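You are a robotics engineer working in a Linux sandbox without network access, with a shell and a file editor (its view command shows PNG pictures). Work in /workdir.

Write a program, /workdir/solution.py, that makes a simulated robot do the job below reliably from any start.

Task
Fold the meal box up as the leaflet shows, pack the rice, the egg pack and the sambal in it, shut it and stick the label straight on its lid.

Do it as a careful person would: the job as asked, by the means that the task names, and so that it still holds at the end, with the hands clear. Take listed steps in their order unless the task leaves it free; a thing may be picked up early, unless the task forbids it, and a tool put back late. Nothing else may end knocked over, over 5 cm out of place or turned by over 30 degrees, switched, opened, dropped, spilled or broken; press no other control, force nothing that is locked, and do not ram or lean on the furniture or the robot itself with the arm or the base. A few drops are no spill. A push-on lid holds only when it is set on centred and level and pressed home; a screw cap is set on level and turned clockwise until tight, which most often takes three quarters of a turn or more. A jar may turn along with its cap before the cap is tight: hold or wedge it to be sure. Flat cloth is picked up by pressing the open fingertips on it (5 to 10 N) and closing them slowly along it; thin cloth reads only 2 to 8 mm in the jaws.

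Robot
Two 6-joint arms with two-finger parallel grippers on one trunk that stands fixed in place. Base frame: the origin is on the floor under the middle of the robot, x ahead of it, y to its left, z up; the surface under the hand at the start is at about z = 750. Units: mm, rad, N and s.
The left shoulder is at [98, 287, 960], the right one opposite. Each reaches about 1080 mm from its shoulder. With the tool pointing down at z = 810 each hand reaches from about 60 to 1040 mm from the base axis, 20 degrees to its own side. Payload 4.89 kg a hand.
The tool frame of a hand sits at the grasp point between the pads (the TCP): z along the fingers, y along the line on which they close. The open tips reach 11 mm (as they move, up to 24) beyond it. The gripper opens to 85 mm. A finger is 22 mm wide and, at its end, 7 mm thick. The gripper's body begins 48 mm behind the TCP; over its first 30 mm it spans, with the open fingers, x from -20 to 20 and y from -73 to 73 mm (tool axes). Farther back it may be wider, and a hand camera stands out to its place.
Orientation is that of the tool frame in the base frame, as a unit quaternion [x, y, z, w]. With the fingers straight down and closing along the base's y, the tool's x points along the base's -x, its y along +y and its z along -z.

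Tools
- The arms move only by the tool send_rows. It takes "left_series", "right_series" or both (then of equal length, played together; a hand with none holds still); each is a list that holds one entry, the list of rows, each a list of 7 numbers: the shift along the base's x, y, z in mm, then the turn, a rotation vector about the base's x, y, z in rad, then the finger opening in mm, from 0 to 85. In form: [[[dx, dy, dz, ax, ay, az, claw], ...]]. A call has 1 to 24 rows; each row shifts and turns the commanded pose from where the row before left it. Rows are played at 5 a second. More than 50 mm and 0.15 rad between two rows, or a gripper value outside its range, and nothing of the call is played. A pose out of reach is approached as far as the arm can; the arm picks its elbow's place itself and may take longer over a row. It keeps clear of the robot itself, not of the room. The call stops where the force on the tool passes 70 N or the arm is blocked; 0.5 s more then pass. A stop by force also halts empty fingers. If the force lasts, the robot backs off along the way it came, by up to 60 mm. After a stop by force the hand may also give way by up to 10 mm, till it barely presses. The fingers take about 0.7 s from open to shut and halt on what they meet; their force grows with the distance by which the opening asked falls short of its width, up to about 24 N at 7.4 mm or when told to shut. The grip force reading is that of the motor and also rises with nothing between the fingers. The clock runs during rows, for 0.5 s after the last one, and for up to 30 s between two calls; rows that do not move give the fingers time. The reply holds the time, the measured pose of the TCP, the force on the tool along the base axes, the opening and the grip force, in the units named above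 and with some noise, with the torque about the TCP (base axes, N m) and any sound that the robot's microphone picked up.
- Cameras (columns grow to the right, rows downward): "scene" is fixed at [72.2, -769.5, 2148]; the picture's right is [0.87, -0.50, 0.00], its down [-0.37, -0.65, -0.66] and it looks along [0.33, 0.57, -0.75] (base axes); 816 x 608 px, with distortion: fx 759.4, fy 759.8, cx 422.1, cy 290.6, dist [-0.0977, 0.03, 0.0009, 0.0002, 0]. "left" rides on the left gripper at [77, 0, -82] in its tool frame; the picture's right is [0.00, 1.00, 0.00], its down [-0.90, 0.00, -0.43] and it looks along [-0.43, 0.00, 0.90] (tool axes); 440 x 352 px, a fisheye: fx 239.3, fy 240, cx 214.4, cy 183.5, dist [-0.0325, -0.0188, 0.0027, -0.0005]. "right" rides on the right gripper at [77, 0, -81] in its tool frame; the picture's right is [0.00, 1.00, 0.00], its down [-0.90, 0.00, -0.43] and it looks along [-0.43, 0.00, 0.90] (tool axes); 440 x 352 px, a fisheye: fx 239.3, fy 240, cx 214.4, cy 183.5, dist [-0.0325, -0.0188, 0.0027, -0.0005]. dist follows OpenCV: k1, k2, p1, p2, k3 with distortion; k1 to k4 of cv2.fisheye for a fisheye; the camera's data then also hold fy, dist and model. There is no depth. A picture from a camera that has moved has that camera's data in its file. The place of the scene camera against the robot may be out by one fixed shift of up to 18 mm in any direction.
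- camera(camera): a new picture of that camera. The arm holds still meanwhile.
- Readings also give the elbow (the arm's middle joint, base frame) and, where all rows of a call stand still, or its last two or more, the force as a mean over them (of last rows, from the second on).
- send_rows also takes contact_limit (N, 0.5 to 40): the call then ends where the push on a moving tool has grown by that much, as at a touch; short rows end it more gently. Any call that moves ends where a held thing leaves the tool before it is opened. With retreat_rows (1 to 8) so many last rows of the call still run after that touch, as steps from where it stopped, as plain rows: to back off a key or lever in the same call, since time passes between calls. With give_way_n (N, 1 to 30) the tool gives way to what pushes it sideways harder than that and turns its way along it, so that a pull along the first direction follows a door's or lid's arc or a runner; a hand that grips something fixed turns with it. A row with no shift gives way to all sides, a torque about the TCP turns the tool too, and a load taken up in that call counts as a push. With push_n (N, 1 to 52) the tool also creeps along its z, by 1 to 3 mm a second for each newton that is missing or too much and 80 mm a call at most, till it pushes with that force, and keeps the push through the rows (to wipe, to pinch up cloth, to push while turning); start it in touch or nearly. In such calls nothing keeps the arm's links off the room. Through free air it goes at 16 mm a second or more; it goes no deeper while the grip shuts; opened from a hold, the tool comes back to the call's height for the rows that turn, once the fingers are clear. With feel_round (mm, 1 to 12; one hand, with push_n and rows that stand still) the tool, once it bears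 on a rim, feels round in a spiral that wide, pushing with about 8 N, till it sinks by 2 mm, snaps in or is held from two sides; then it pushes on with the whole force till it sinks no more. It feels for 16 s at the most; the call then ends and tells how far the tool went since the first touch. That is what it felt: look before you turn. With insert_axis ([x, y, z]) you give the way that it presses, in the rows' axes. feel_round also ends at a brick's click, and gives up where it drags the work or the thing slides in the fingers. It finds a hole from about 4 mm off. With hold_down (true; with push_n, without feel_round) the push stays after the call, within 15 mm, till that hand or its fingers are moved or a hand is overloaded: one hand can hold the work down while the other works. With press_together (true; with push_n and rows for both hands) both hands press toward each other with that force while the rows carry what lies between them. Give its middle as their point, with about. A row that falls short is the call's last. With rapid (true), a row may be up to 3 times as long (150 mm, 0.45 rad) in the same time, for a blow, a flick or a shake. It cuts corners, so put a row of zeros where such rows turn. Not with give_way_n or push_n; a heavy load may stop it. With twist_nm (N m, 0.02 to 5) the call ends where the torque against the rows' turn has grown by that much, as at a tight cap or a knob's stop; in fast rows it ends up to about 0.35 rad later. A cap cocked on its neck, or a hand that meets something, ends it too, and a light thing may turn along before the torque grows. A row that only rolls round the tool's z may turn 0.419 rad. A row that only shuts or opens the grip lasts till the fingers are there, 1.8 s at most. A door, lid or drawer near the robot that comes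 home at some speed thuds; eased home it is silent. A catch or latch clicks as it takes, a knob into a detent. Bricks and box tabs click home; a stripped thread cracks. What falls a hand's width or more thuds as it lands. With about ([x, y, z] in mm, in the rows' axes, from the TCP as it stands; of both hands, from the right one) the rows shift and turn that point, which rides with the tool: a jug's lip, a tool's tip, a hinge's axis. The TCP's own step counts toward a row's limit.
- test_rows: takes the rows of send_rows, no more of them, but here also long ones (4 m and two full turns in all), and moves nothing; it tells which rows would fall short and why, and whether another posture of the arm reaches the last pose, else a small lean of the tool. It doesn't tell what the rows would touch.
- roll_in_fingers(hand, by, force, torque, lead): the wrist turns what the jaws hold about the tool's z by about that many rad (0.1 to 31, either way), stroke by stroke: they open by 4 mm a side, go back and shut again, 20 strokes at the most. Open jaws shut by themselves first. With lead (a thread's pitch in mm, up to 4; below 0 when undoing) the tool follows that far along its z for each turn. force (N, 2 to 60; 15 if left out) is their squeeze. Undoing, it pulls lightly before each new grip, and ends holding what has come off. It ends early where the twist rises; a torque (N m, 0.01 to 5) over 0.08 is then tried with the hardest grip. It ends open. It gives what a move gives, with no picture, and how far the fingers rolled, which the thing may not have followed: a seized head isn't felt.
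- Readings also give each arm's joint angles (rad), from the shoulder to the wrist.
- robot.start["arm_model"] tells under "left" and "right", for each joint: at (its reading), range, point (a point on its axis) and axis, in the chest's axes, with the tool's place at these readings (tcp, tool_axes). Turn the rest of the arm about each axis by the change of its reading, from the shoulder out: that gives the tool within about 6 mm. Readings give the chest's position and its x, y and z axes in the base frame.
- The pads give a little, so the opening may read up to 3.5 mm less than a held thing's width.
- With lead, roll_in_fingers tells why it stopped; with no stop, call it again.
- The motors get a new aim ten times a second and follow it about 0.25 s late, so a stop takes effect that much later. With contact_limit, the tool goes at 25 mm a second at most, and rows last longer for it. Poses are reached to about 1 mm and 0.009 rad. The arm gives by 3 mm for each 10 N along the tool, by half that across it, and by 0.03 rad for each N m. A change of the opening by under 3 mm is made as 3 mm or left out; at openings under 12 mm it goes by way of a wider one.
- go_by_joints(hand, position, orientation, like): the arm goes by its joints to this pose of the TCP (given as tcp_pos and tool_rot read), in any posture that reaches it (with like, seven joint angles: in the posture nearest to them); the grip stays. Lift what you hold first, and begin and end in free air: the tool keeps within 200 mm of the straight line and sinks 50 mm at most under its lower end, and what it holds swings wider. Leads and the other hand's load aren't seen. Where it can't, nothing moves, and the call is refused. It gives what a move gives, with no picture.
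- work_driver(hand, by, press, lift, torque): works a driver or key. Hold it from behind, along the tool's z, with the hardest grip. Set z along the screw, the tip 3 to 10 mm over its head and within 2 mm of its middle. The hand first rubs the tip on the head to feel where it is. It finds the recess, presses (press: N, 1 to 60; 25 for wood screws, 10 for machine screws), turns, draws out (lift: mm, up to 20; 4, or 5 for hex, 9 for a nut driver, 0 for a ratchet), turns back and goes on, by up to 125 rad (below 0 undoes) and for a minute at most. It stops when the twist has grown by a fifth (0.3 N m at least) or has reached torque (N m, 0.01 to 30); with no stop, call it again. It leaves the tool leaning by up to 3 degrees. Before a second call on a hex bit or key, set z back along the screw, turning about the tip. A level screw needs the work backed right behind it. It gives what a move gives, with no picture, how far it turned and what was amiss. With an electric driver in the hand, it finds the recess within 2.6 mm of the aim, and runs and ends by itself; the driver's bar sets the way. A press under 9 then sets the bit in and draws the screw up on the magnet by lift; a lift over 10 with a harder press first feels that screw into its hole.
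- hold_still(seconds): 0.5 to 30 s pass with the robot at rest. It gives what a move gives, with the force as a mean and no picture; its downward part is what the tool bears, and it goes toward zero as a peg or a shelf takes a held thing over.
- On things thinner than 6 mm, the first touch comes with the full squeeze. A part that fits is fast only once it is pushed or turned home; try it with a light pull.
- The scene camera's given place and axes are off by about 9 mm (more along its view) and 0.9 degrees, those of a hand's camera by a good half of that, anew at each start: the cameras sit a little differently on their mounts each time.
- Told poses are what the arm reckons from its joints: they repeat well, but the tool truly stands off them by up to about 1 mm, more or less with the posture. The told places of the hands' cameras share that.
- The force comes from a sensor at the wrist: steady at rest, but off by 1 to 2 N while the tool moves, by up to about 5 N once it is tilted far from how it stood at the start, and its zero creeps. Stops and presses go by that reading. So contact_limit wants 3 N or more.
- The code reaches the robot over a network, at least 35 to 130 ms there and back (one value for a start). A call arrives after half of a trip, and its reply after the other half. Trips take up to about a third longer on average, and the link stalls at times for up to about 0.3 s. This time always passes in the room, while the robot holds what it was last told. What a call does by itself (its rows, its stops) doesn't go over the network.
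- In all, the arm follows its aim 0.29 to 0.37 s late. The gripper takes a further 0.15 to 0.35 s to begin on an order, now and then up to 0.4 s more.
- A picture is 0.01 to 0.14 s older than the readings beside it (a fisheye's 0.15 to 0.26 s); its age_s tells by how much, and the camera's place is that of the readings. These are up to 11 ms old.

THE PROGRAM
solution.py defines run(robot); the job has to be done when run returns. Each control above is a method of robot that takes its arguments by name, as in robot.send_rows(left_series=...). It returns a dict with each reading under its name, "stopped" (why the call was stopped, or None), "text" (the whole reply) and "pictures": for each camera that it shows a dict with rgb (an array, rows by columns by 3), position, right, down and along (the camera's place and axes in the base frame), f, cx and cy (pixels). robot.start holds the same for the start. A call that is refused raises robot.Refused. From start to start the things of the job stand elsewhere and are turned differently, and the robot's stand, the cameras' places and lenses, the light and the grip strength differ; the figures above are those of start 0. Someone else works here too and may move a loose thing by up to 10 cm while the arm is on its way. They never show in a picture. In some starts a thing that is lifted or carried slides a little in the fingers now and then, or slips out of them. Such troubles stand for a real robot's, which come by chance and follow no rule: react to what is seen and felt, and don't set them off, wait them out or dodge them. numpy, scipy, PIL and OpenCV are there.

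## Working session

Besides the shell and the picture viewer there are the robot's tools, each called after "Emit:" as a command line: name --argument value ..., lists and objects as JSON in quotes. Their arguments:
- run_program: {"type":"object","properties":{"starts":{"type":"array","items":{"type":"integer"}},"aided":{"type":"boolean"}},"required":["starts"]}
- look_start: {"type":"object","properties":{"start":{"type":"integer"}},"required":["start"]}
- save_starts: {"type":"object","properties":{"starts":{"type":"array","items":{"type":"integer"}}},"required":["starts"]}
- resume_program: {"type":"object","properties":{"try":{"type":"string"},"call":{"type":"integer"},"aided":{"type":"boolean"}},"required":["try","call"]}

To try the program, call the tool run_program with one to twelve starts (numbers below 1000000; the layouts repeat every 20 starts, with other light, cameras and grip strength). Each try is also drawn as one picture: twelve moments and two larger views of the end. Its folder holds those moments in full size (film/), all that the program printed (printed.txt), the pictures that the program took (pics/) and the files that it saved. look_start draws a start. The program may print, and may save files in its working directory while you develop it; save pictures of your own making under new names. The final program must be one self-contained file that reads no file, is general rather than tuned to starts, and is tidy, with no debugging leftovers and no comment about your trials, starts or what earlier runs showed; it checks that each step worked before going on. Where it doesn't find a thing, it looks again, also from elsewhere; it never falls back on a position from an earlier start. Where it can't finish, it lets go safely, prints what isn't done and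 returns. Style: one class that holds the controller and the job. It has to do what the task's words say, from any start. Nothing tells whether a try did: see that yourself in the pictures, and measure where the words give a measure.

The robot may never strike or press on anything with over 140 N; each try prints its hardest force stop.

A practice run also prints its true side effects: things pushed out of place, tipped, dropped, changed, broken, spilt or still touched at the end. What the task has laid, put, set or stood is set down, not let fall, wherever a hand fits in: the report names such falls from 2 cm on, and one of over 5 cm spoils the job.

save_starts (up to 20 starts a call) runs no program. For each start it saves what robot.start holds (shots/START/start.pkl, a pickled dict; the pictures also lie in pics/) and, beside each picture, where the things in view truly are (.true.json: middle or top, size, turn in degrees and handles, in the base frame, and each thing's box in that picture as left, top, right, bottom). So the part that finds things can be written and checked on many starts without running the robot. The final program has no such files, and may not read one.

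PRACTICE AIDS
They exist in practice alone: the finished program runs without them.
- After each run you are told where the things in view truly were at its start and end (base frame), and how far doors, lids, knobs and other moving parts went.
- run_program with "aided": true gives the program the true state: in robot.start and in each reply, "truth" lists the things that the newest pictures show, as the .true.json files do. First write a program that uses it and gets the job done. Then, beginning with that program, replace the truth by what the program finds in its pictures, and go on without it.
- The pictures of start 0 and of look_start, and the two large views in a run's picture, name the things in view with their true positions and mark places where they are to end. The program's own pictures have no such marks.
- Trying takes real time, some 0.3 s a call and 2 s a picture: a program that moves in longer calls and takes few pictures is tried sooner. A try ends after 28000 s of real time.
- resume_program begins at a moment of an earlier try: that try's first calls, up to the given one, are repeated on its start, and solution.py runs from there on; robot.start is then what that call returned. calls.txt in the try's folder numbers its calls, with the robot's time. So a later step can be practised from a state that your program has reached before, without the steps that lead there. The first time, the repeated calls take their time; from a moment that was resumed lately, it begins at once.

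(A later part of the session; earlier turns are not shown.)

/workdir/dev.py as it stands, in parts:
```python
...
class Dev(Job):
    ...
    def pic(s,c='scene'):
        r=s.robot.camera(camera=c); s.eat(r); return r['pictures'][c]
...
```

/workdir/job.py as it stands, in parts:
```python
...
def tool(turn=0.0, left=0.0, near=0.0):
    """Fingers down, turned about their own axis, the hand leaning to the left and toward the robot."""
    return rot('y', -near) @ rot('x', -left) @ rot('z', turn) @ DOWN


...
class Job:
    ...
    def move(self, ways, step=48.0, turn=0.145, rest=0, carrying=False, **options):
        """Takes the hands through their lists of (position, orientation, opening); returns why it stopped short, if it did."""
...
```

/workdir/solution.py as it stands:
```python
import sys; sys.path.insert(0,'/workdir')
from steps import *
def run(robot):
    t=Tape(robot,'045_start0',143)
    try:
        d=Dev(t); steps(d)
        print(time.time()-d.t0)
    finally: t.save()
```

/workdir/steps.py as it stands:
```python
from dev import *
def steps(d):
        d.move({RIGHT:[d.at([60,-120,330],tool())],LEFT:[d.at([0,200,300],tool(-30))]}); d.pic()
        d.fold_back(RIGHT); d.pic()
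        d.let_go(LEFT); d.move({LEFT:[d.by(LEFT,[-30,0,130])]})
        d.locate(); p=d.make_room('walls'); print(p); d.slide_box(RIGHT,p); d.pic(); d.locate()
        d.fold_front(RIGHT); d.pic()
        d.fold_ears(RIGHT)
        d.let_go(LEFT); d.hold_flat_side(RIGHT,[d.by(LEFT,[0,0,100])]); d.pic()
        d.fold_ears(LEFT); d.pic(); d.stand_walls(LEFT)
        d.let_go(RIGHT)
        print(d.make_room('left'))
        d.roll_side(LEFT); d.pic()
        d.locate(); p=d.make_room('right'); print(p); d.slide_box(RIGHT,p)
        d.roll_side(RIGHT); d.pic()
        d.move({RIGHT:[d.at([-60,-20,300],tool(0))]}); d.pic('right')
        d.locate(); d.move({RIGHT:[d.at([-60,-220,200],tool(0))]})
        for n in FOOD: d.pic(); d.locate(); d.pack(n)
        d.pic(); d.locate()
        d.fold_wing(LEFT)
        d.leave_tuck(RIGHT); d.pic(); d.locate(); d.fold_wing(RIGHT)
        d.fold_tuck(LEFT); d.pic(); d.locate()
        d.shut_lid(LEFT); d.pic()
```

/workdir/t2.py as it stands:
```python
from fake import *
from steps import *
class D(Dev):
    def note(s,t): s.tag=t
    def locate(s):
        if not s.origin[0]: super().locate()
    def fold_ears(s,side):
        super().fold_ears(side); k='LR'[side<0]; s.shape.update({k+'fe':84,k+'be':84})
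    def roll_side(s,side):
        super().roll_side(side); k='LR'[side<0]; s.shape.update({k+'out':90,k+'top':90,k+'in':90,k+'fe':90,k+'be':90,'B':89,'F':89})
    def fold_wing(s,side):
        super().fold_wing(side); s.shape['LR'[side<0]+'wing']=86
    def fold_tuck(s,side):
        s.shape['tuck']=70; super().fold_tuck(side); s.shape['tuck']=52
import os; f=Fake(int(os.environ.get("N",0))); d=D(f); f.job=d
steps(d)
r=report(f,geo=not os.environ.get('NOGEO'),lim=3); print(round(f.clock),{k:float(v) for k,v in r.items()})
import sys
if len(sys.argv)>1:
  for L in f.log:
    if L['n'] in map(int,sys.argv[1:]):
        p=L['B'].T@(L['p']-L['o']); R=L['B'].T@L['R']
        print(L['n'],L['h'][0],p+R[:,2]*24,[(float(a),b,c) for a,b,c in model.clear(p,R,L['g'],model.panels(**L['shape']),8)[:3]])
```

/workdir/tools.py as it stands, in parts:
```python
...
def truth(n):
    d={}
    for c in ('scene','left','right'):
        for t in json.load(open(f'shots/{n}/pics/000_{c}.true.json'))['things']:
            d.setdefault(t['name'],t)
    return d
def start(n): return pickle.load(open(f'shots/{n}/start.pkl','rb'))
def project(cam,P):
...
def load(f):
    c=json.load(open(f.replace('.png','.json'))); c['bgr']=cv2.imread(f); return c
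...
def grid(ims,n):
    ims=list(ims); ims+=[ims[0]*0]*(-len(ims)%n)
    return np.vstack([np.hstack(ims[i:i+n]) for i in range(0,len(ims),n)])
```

```bash
cd /workdir; cp job.py job_046.py; python - <<'E'
import cv2,numpy as np,pickle,model,tools
ims=[cv2.resize(cv2.imread(f'runs/003_start0/pics/{n}_right.png'),None,fx=1.6,fy=1.6,interpolation=cv2.INTER_CUBIC)[::-1,::-1] for n in('060','065')]
cv2.imwrite('v/a.png',np.hstack(ims))
t=pickle.load(open('runs/046_start0/tape.pkl','rb'))
a=model.Arm(tools.start(0)['arm_model']['left'])
np.set_printoptions(precision=2,suppress=True)
print(tools.start(0)['arm_model']['left'])
for i in(156,157,158):
    q=np.array(t[i][2]['left_joint angles'])[a.J]; p,R,A,P=a.fk(q); print(i,q,p,'\n',P.round(),'\n',A)
E
```

```text
{'at': [-0.281, 0.02042, 0.0, 1.68773, 1.70798, 1.57062, -0.28082], 'range': [[-2.96706, 2.96706], [-1.65806, 1.95477], [0.0, 0.0], [0.03491, 2.86234], [-1.15192, 4.76475], [-2.96706, 2.96706], [-3.05433, 3.05433]], 'point': [[60.0, 420.0, 0.0], [98.3, 287.4, 0.0], [98.3, 287.4, 0.0], [70.3, 415.7, 424.9], [443.4, 523.4, 371.2], [478.6, 401.3, 371.2], [574.7, 429.0, 271.2]], 'axis': [[0.0, 0.0, -1.0], [-0.2773, 0.9608, 0.0], [0.0, 0.0, 0.0], [-0.2773, 0.9608, 0.0], [0.2773, -0.9608, 0.0], [0.9608, 0.2773, -0.0003], [0.0002, 0.0002, 1.0]], 'slides': [False, False, False, False, False, False, False], 'tcp': [574.6, 429.0, 129.2], 'tool_axes': [[-1.0, -0.0001, 0.0002], [-0.0001, 1.0, -0.0002], [-0.0002, -0.0002, -1.0]]}
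156 [ 0.46  0.23  1.87  2.47  1.65 -1.36] [562.45  45.91 989.02] 
 [[  60.  420.  960.]
 [  -1.  296.  960.]
 [ 143.  372. 1374.]
 [ 447.  222. 1177.]
 [ 391.  108. 1177.]
 [ 511.   58. 1121.]] 
 [[ 0.    0.   -1.  ]
 [ 0.44  0.9   0.  ]
 [ 0.44  0.9   0.  ]
 [-0.44 -0.9   0.  ]
 [ 0.84 -0.41  0.37]
 [-0.36  0.09  0.93]]
157 [ 0.53  0.34  2.23  3.5   1.82 -1.39] [540.21  50.99 971.93] 
 [[  60.  420.  960.]
 [ -10.  301.  960.]
 [ 178.  343. 1361.]
 [ 361.  235. 1032.]
 [ 296.  126. 1032.]
 [ 427.   77. 1054.]] 
 [[ 0.    0.   -1.  ]
 [ 0.51  0.86  0.  ]
 [ 0.51  0.86 -0.  ]
 [-0.51 -0.86  0.  ]
 [ 0.51 -0.3   0.8 ]
 [-0.79  0.18  0.58]]
158 [ 0.57  0.94  2.12  4.71  1.92 -1.6 ] [530.88  53.18 938.09] 
 [[  60.  420.  960.]
 [ -15.  304.  960.]
 [ 345.  227. 1210.]
 [ 372.  210.  819.]
 [ 303.  103.  819.]
 [ 393.   85.  927.]] 
 [[ 0.    0.   -1.  ]
 [ 0.54  0.84  0.  ]
 [ 0.54  0.84  0.  ]
 [-0.54 -0.84  0.  ]
 [-0.07  0.05  1.  ]
 [-0.97  0.23 -0.08]]
```

View /workdir/v/a.png

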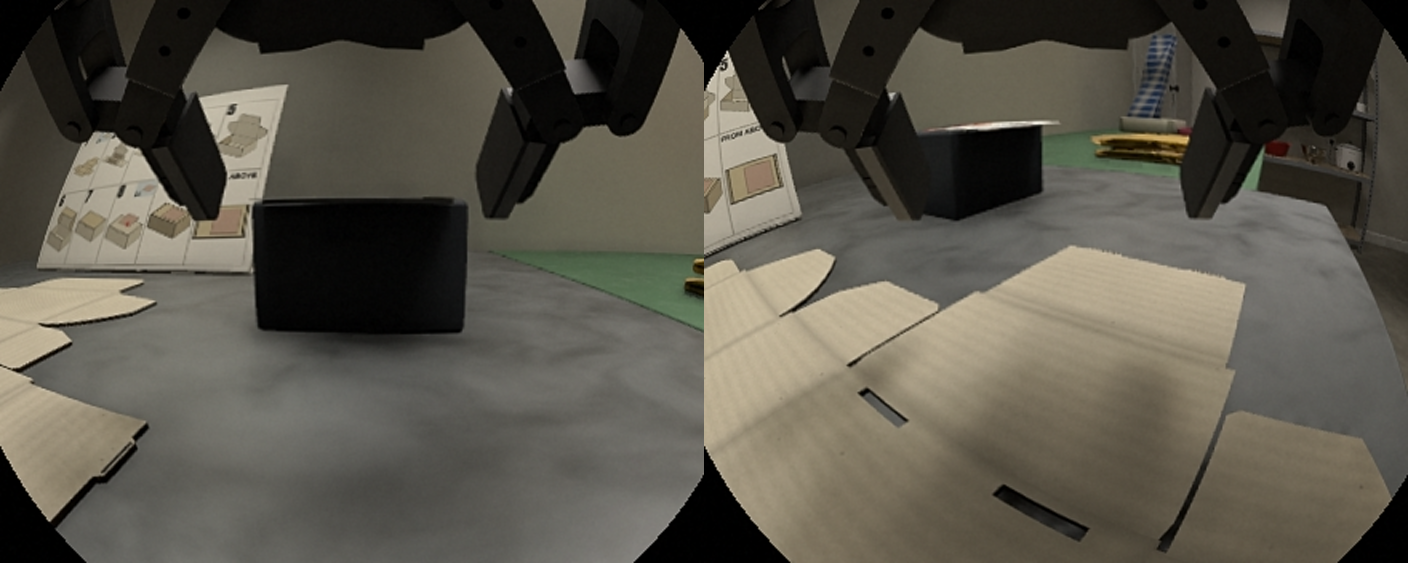

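```bash
cd /workdir; python - <<'E'
import cv2,numpy as np,tools
c=tools.load('runs/003_start0/pics/036_right.png')
# virtual pinhole looking at the cell
K=np.array([[c['f'],0,c['cx']],[0,c['fy'],c['cy']],[0,0,1]])
W=1000
a,b=np.meshgrid((np.arange(W)-W/2)/1600,(np.arange(W)-W/2)/1600)
x=-a+0.11; y=-b+0.1
P=np.array(c['position'])+100*(x[...,None]*np.array(c['right'])+y[...,None]*np.array(c['down'])+np.array(c['along']))
m=tools.project(c,P).astype(np.float32)
im=cv2.remap(c['bgr'],m[...,0],m[...,1],cv2.INTER_CUBIC)
cv2.imwrite('v/a.png',im[200:900])
E
```

```text
(no output)
```

View /workdir/v/a.png

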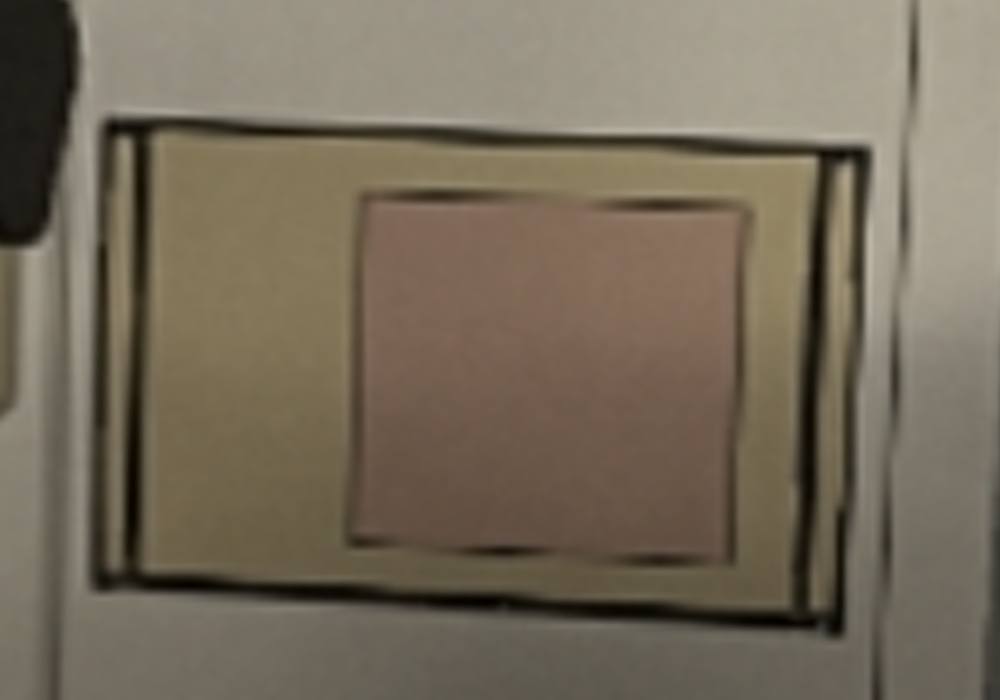

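```bash
cd /workdir; python - <<'E'
import cv2,numpy as np,tools
H=cv2.getPerspectiveTransform(np.float32([(107,124),(865,151),(836,627),(97,582)]),np.float32([(61.7,99.7),(61.7,-99.7),(-61.7,-99.7),(-61.7,99.7)]))
L=cv2.perspectiveTransform(np.float32([[(364,192),(749,207),(731,562),(352,542)]]),H)[0]; print(L,L.mean(0))
import pickle
t=pickle.load(open('runs/046_start0/tape.pkl','rb'))
print([x for x in t[-1][2]['truth']][:16])
for n in range(20):
    T=tools.truth(n); print(n,T['label']['centre'],T['label']['yaw'],T['meal box']['centre'],T['meal box']['yaw']+90,[T[k]['centre'][:2] for k in('rice','sambal')],[T[k]['yaw'] for k in('rice','egg pack','sambal')])
E
```

```text
[[ 46.402237  29.70203 ]
 [ 46.388138 -71.07296 ]
 [-46.140743 -71.48017 ]
 [-46.652805  29.616772]] [-7.9345703e-04 -2.0808582e+01]
[{'name': 'meal box', 'centre': [521.0, 55.0, 751.0], 'size': [196.0, 121.0, 3.0], 'yaw': -103.0, 'tilt': 0, 'foot_top_z': [750.0, 753.0]}, {'name': 'rice', 'centre': [543.0, 108.0, 763.0], 'size': [80.0, 50.0, 20.0], 'yaw': -12.0, 'tilt': 0, 'foot_top_z': [753.0, 773.0]}, {'name': 'meal box inside', 'top': [525.0, 54.0, 753.0], 'size': [152.0, 94.0], 'yaw': -103.0}, {'name': 'egg pack', 'centre': [529.0, -2.0, 763.0], 'size': [70.0, 48.0, 21.0], 'yaw': -12.0, 'tilt': 0, 'foot_top_z': [753.0, 774.0]}, {'name': 'sambal', 'centre': [491.0, 50.0, 762.0], 'size': [47.0, 47.0, 19.0], 'yaw': -13.0, 'tilt': 0, 'foot_top_z': [753.0, 772.0]}, {'name': 'label', 'centre': [673.0, -202.0, 825.0], 'size': [100.0, 92.0, 0.0], 'yaw': -94.0, 'tilt': 0, 'foot_top_z': [824.0, 826.0]}, {'name': 'meal box right wall top', 'centre': [499.0, -38.0, 825.0], 'moves': 'turns', 'axis': [-0.97, 0.23, 0.0], 'pivot': [498.0, -41.0, 824.0], 'now': 88.7, 'shut_open': [90.0, 0.0]}, {'name': 'meal box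 right lid wing', 'centre': [502.0, -31.0, 795.0], 'handles': [[492.0, -29.0, 766.0]], 'moves': 'turns', 'axis': [0.97, -0.23, 0.04], 'pivot': [503.0, -30.0, 822.0], 'now': 89.2, 'shut_open': [90.0, 0.0]}, {'name': 'meal box right outer wall', 'centre': [498.0, -41.0, 788.0], 'moves': 'turns', 'axis': [-0.97, 0.23, 0.0], 'pivot': [498.0, -41.0, 751.0], 'now': 89.6, 'shut_open': [90.0, 0.0]}, {'name': 'meal box right inner wall', 'centre': [500.0, -34.0, 789.0], 'handles': [[500.0, -34.0, 760.0]], 'moves': 'turns', 'axis': [-0.97, 0.23, 0.0], 'pivot': [500.0, -35.0, 825.0], 'now': 90.7, 'shut_open': [90.0, 0.0]}, {'name': 'meal box right front ear', 'centre': [466.0, -30.0, 787.0], 'handles': [[487.0, -35.0, 783.0]], 'moves': 'turns', 'axis': [-0.01, 0.0, 1.0], 'pivot': [440.0, -24.0, 789.0], 'now': 89.5, 'shut_open': [90.0, 0.0]}, {'name': 'meal box lid', 'centre': [521.0, 55.0, 822.0], 'moves': 'turns', 'axis': [-0.23, -0.97, 0.0], 'pivot': [579.0, 41.0, 824.0], 'now': 91.2, 'shut_open': [90.0, 0.0]}, {'name': 'meal box front wall', 'centre': [462.0, 69.0, 788.0], 'moves': 'turns', 'axis': [0.23, 0.97, 0.0], 'pivot': [462.0, 69.0, 751.0], 'now': 89.3, 'shut_open': [90.0, 0.0]}, {'name': 'meal box tuck flap', 'centre': [465.0, 68.0, 787.0], 'handles': [[465.0, 68.0, 762.0]], 'moves': 'turns', 'axis': [-0.23, -0.97, 0.0], 'pivot': [464.0, 68.0, 820.0], 'now': 88.4, 'shut_open': [90.0, 0.0]}, {'name': 'meal box left wall top', 'centre': [543.0, 147.0, 825.0], 'moves': 'turns', 'axis': [0.97, -0.23, 0.0], 'pivot': [544.0, 151.0, 824.0], 'now': 86.2, 'shut_open': [90.0, 0.0]}, {'name': 'meal box left lid wing', 'centre': [542.0, 139.0, 795.0], 'handles': [[532.0, 142.0, 766.0]], 'moves': 'turns', 'axis': [-0.97, 0.23, -0.04], 'pivot': [543.0, 139.0, 822.0], 'now': 89.2, 'shut_open':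 [90.0, 0.0]}]
0 [673.0, -202.0, 825.0] -94.0 [505.0, 119.0, 751.0] -2.0 [[712.0, 333.0], [670.0, 493.0]] [15.0, 15.0, 15.0]
1 [609.0, -349.0, 825.0] -59.0 [425.0, -20.0, 751.0] -14.0 [[581.0, 323.0], [745.0, 307.0]] [-95.0, -95.0, -95.0]
2 [625.0, -317.0, 825.0] -110.0 [476.0, -19.0, 751.0] -11.0 [[637.0, 352.0], [799.0, 318.0]] [-102.0, -102.0, -102.0]
3 [739.0, -235.0, 825.0] -75.0 [642.0, 77.0, 751.0] -29.0 [[561.0, 445.0], [723.0, 414.0]] [-101.0, -101.0, -101.0]
4 [629.0, -336.0, 825.0] -57.0 [539.0, 93.0, 751.0] 5.0 [[567.0, 423.0], [727.0, 381.0]] [-104.0, -104.0, -104.0]
5 [692.0, -321.0, 825.0] -104.0 [585.0, 34.0, 751.0] 13.0 [[791.0, 365.0], [637.0, 425.0]] [69.0, 69.0, 69.0]
6 [501.0, -329.0, 825.0] -92.0 [422.0, 36.0, 751.0] 3.0 [[573.0, 299.0], [607.0, 460.0]] [-12.0, -12.0, -12.0]
7 [530.0, -462.0, 825.0] -79.0 [376.0, -76.0, 751.0] 4.0 [[647.0, 336.0], [598.0, 179.0]] [163.0, 163.0, 163.0]
8 [596.0, -317.0, 825.0] -68.0 [515.0, 74.0, 751.0] 0.0 [[590.0, 389.0], [744.0, 330.0]] [-111.0, -111.0, -111.0]
9 [641.0, -390.0, 825.0] -103.0 [561.0, -30.0, 751.0] 16.0 [[478.0, 290.0], [618.0, 377.0]] [-58.0, -58.0, -58.0]
10 [631.0, -290.0, 825.0] -96.0 [488.0, 66.0, 751.0] -19.0 [[543.0, 419.0], [705.0, 391.0]] [-100.0, -100.0, -100.0]
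11 [624.0, -431.0, 825.0] -84.0 [505.0, -77.0, 751.0] -37.0 [[556.0, 254.0], [432.0, 364.0]] [48.0, 48.0, 48.0]
12 [678.0, -277.0, 825.0] -104.0 [535.0, 25.0, 751.0] -10.0 [[653.0, 402.0], [494.0, 445.0]] [75.0, 75.0, 75.0]
13 [600.0, -230.0, 825.0] -116.0 [404.0, 126.0, 751.0] -7.0 [[576.0, 403.0], [741.0, 399.0]] [-91.0, -91.0, -91.0]
14 [680.0, -339.0, 825.0] -69.0 [546.0, -25.0, 751.0] 27.0 [[682.0, 287.0], [702.0, 450.0]] [-7.0, -7.0, -7.0]
15 [631.0, -329.0, 825.0] -74.0 [546.0, 10.0, 751.0] 8.0 [[755.0, 400.0], [593.0, 429.0]] [80.0, 80.0, 80.0]
16 [622.0, -443.0, 825.0] -91.0 [612.0, -19.0, 751.0] -31.0 [[686.0, 296.0], [527.0, 252.0]] [105.0, 105.0, 105.0]
17 [613.0, -328.0, 825.0] -105.0 [429.0, 26.0, 751.0] 5.0 [[709.0, 490.0], [580.0, 387.0]] [129.0, 129.0, 129.0]
18 [636.0, -407.0, 825.0] -90.0 [601.0, -41.0, 751.0] 1.0 [[749.0, 355.0], [595.0, 296.0]] [111.0, 111.0, 111.0]
19 [548.0, -435.0, 825.0] -88.0 [464.0, -44.0, 751.0] 36.0 [[730.0, 308.0], [566.0, 289.0]] [96.0, 96.0, 96.0]
```

```bash
cd /workdir; cat >> steps.py <<'E'
        label(d)
def label(d):
        L=d.truth['label']; o=np.array(L['centre']); A=rot('z',L['yaw']+90)
        def pinch(a,z,near,op,back=0):
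            r=A@tool(90,near=near)
            return o+A@[a,0,z]-r[:,2]*(24+back),r,op
        look=(o+A@[-20,130,70],A@tool(-90,left=35),85)
        d.move({RIGHT:[d.by(RIGHT,[0,-60,60]),pinch(-33,40,30,40,70),pinch(-33,0,58,40,50),pinch(-33,0,58,40)],LEFT:[d.by(LEFT,[0,0,60]),look]},rest=1); d.note('at label'); d.pic('left'); d.pic('right')
        d.move({RIGHT:[pinch(-33,0,58,0)]},rest=1); d.note('pinched'); d.pic('left'); d.pic('right')
        for a,z in ((-33,8),(-33,20),(-28,40),(-22,65),(-20,100)):
            d.move({RIGHT:[pinch(a,z,58,0)]},step=8,rest=2); d.note('peel'); d.pic('left')
        d.pic('right')
E
sed -i "s/Tape(robot,'045_start0',143)/Tape(robot,'046_start0',175)/" solution.py; tail -2 runs/046_start0/calls.txt; cat >> tools.py <<'E'
def sheet(run,cams=('left','right'),n=3,k=1.0,sel=None,flip=True,out='v/a.png'):
    import glob,os
    fs=[f for f in sorted(glob.glob(f'runs/{run}*/pics/*.png')) if f[:-4].split('_')[-1] in cams]
    if sel is not None: fs=fs[sel] if isinstance(sel,slice) else [fs[i] for i in sel]
    ims=[]
    for f in fs:
        a=cv2.resize(cv2.imread(f),None,fx=k,fy=k,interpolation=cv2.INTER_CUBIC)
        if flip and 'scene' not in f: a=np.ascontiguousarray(a[::-1,::-1])
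        cv2.putText(a,os.path.basename(f)[:-4],(4,16),0,0.5,(0,255,255),1); ims.append(a)
    cv2.imwrite(out,grid(ims,n))
E
python t2.py | tail -1 | grep -o "(1[7-9][0-9][^:]*:[^,]*"
```

```text
174 404.7 s send_rows
175 404.8 s camera
(170, 'lid', 'l', 'link-/tuck'): -1.1
(170, 'lid', 'l', 'foll-/tuck'): 1.8
(171, 'lid', 'l', 'link-/tuck'): -1.2
(171, 'lid', 'l', 'foll+/tuck'): -1.3
(171, 'lid', 'l', 'link+/tuck'): -1.2
(171, 'lid', 'l', 'palm/tuck'): -1.2
(171, 'lid', 'l', 'coup+/tuck'): -1.3
(172, 'lid', 'l', 'coup+/tuck'): -1.2
(172, 'lid', 'l', 'drv+/tuck'): 2.0
(175, 'lid pressed', 'l', 'drv+/tuck'): -0.5
(175, 'lid pressed', 'l', 'coup+/tuck'): 0.3
(176, 'lid left', 'r', 'box/tuck'): 1.8
(178, 'lid left', 'l', 'palm/tuck'): -1.0
(178, 'lid left', 'l', 'link-/tuck'): -1.3
(178, 'lid left', 'l', 'cam/tuck'): 1.1
(178, 'lid left', 'l', 'coup-/tuck'): -1.3
(178, 'lid left', 'l', 'link-/lid'): -1.2
(178, 'lid left', 'l', 'foll-/tuck'): 0.0
(178, 'lid left', 'l', 'foll-/Rwing'): -1.2
(178, 'lid left', 'l', 'coup-/Rwing'): -1.1
(178, 'lid left', 'l', 'coup-/lid'): -1.1
(178, 'lid left', 'l', 'foll-/lid'): -0.3}
```

Emit:
resume_program --try "046_start0" --call 175 --aided true

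```text
start 0: the program ran to its end; ended at 420 s after 17 calls; force stops 0; side effects: meal label feed tipped; picture: runs/047_start0/film.png
truly, at the start (base frame, mm): meal box middle [505.0, 119.0, 751.0], turned -92.0 degrees; rice middle [712.0, 333.0, 768.0], turned 15.0 degrees; meal box inside top [509.0, 119.0, 753.0], turned -92.0 degrees; egg pack middle [690.0, 415.0, 768.0], turned 15.0 degrees; sambal middle [670.0, 493.0, 767.0], turned 15.0 degrees; label middle [673.0, -202.0, 825.0], turned -94.0 degrees; meal box right back ear middle [596.0, -6.0, 751.0], turned to 0.0 degrees (shut 90.0, open 0.0); meal box right outer wall middle [500.0, -16.0, 751.0], turned to -0.0 degrees (shut 90.0, open 0.0); meal box right wall top middle [499.0, -56.0, 751.0], turned to 0.0 degrees (shut 90.0, open 0.0); meal box right inner wall middle [498.0, -95.0, 751.0], turned to 0.0 degrees (shut 90.0, open 0.0); meal board middle [689.0, 420.0, 765.0], turned 15.0 degrees; meal box right lid wing middle [693.0, -2.0, 751.0], turned to 0.0 degrees (shut 90.0, open 0.0); meal box left inner wall middle [512.0, 333.0, 751.0], turned to 0.0 degrees (shut 90.0, open 0.0); meal box back wall middle [602.0, 116.0, 751.0], turned to -0.0 degrees (shut 90.0, open 0.0); meal box right front ear middle [405.0, 0.0, 751.0], turned to -0.0 degrees (shut 90.0, open 0.0); meal box left wall top middle [511.0, 294.0, 751.0], turned to 0.0 degrees (shut 90.0, open 0.0)
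truly, at the end (base frame, mm): meal box middle [521.0, 55.0, 751.0], turned -103.0 degrees; label middle [663.0, -197.0, 878.0], turned -90.0 degrees; label feeder middle [650.0, -191.0, 826.0], turned -90.0 degrees; meal box back wall middle [579.0, 41.0, 788.0], turned to 91.0 degrees (shut 90.0, open 0.0); meal box right wall top middle [499.0, -38.0, 825.0], turned to 88.7 degrees (shut 90.0, open 0.0); meal box right lid wing middle [502.0, -31.0, 795.0], turned to 89.2 degrees (shut 90.0, open 0.0); meal box right inner wall middle [500.0, -34.0, 789.0], turned to 90.7 degrees (shut 90.0, open 0.0); meal box right outer wall middle [498.0, -41.0, 788.0], turned to 89.6 degrees (shut 90.0, open 0.0); meal box lid middle [521.0, 55.0, 822.0], turned to 91.2 degrees (shut 90.0, open 0.0); meal box left wall top middle [543.0, 147.0, 825.0], turned to 86.2 degrees (shut 90.0, open 0.0); meal box front wall middle [462.0, 69.0, 788.0], turned to 89.3 degrees (shut 90.0, open 0.0); meal box left inner wall middle [542.0, 144.0, 789.0], turned to 93.2 degrees (shut 90.0, open 0.0); meal box leaflet middle [977.0, 120.0, 883.0], turned -95.0 degrees
truly, parts that move: meal box right back ear turns from 90 (shut) to 0 (open) degrees: 0 at the start, 0 to 89.6 on the way, 89.6 at the end; meal box right outer wall turns from 90 (shut) to 0 (open) degrees: -0 at the start, -0 to 89.7 on the way, 89.6 at the end; meal box right wall top turns from 90 (shut) to 0 (open) degrees: 0 at the start, 0 to 88.9 on the way, 88.7 at the end; meal box right inner wall turns from 90 (shut) to 0 (open) degrees: 0 at the start, 0 to 90.7 on the way, 90.7 at the end; meal box right lid wing turns from 90 (shut) to 0 (open) degrees: 0 at the start, 0 to 150.9 on the way, 89.2 at the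 end; meal box left inner wall turns from 90 (shut) to 0 (open) degrees: 0 at the start, 0 to 93.2 on the way, 93.2 at the end; meal box back wall turns from 90 (shut) to 0 (open) degrees: -0 at the start, -0 to 91 on the way, 91 at the end; meal box right front ear turns from 90 (shut) to 0 (open) degrees: -0 at the start, -0 to 89.5 on the way, 89.5 at the end
[510.  60. -10.]
None
None
at label #176 t=408.8 |l [166.3 -96.6 136.4] F[-1.4 -0.2 2.7] w85 |r [172.4 -221.5 76. ] F[-1.5 0.4 -2. ] w40 | 
pinched #179 t=410.7 |r [174.3 -221.6 79.3] F[-0.3 -0.3 6.8] w3 | labe[205.9 -216.2 80. ] y-81 t0
peel #182 t=412.1 |r [176.1 -221.2 84.2] F[5.2 1.7 0.2] w1 | labe[205.9 -216.2 83. ] y-81 t0
peel #184 t=413.7 |r [174.7 -221.5 87.8] F[3.7 1.4 -16.8] w2 | labe[203. -216.9 85. ] y-81 t0
peel #186 t=415.5 |r [179.8 -220.4 108.2] F[2.4 0.7 -17.3] w2 | labe[205.9 -216.2 100. ] y-81 t11
peel #188 t=417.5 |r [184.3 -220.1 136.9] F[1.3 0.8 -19.2] w3 | labe[206.9 -216. 117. ] y-81 t30
peel #190 t=419.8 |r [187.1 -219.4 172.7] F[-0.2 0.9 -23. ] w2 | labe[198. -212.9 133. ] y-77 t51
42.10312271118164
```

```bash
cd /workdir; python -c "
import tools; tools.sheet('047',n=3)"
```

```text
(no output)
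```

View /workdir/v/a.png

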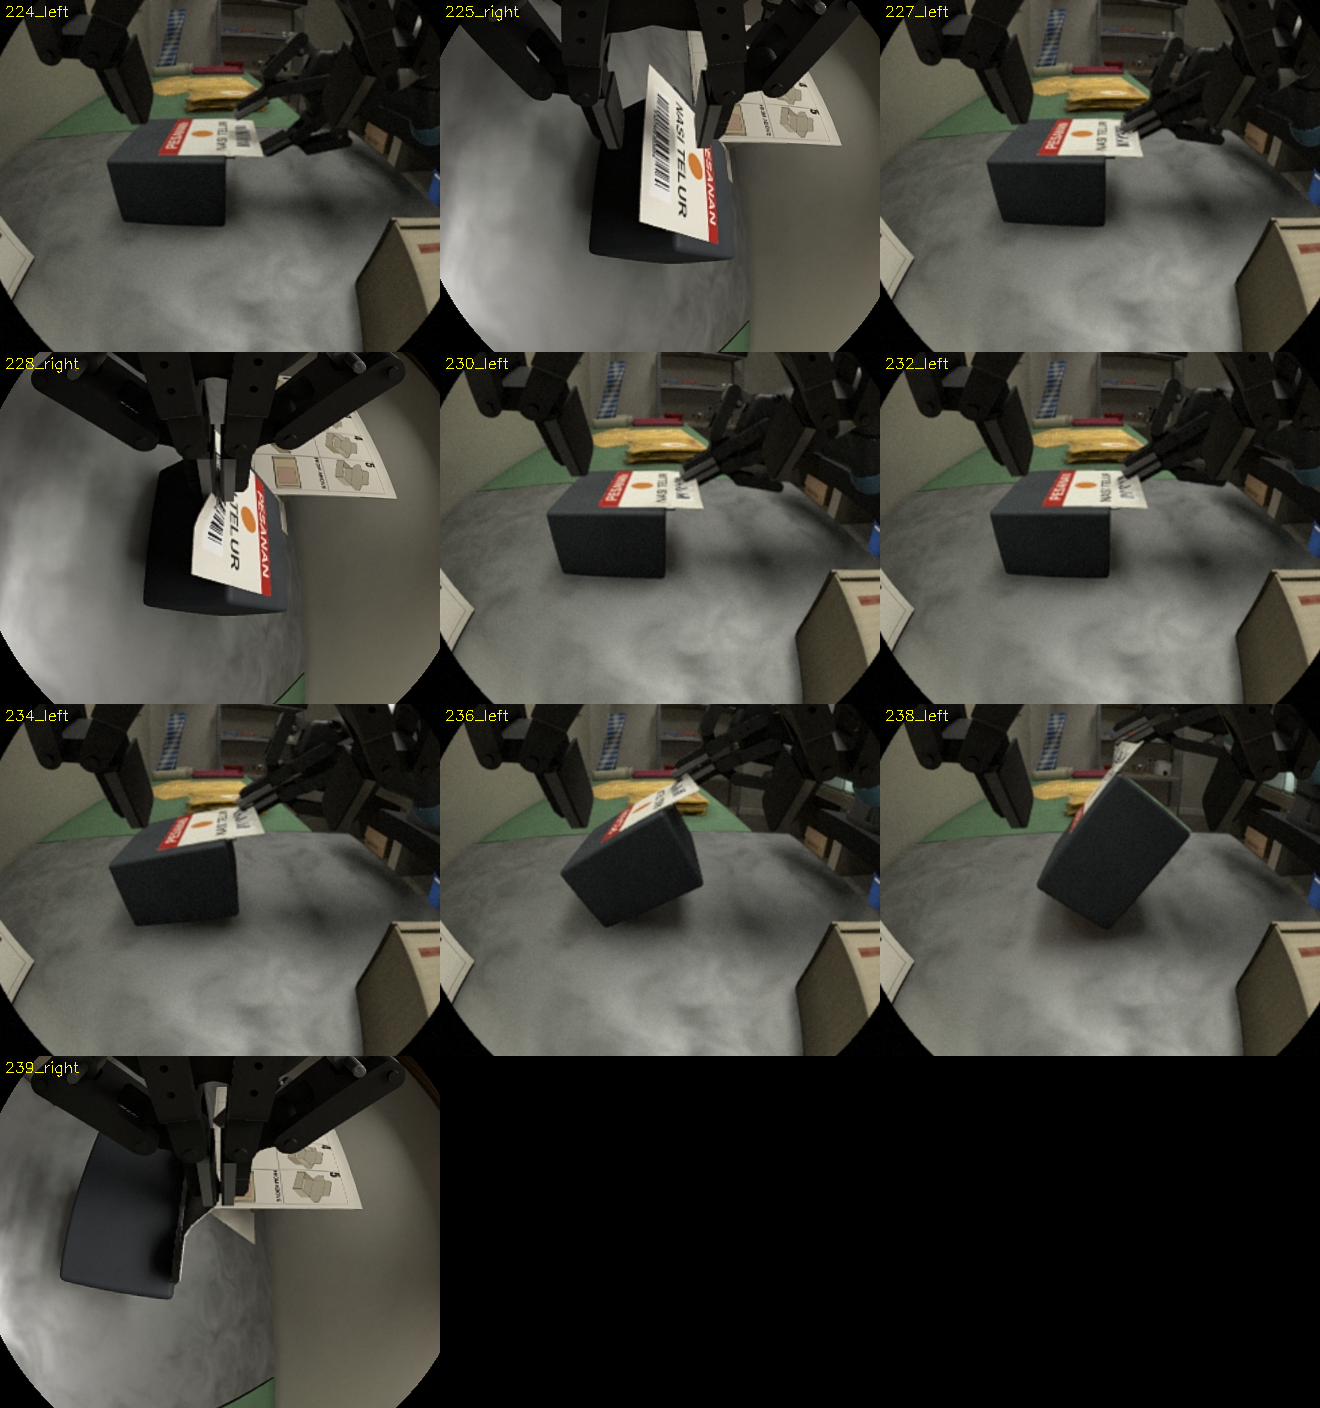

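```bash
cd /workdir; python - <<'E'
import cv2,numpy as np,tools
def z(f,x,y,w,h,k):
    a=cv2.imread(f)[::-1,::-1][y:y+h,x:x+w]
    a=(255*(a/255.)**0.55).astype(np.uint8)
    return cv2.resize(a,None,fx=k,fy=k,interpolation=cv2.INTER_CUBIC)
p='runs/047_start0/pics/'
ims=[z(p+'224_left.png',170,90,120,100,5),z(p+'234_left.png',170,70,120,100,5),z(p+'239_right.png',130,120,150,125,4),z('runs/003_start0/pics/060_right.png',150,70,150,125,4)]
cv2.imwrite('v/a.png',tools.grid(ims,2))
import pickle
t=pickle.load(open('runs/047_start0/tape.pkl','rb'))
for i in(177,-2):
  print([x for x in t[i][2]['truth'] if 'label' in x['name']])
E
```

```text
[{'name': 'label', 'centre': [673.0, -202.0, 825.0], 'size': [100.0, 92.0, 0.0], 'yaw': -94.0, 'tilt': 0, 'foot_top_z': [824.0, 826.0]}, {'name': 'label feeder', 'centre': [710.0, -204.0, 787.0], 'size': [120.0, 118.0, 75.0], 'yaw': -94.0, 'tilt': 0, 'foot_top_z': [750.0, 825.0]}]
[{'name': 'label', 'centre': [665.0, -197.0, 881.0], 'size': [100.0, 92.0, 0.0], 'yaw': -90.0, 'tilt': 54, 'foot_top_z': [837.0, 925.0]}, {'name': 'label feeder', 'centre': [657.0, -190.0, 828.0], 'size': [120.0, 118.0, 75.0], 'yaw': -90.0, 'tilt': 54, 'foot_top_z': [752.0, 904.0]}]
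```

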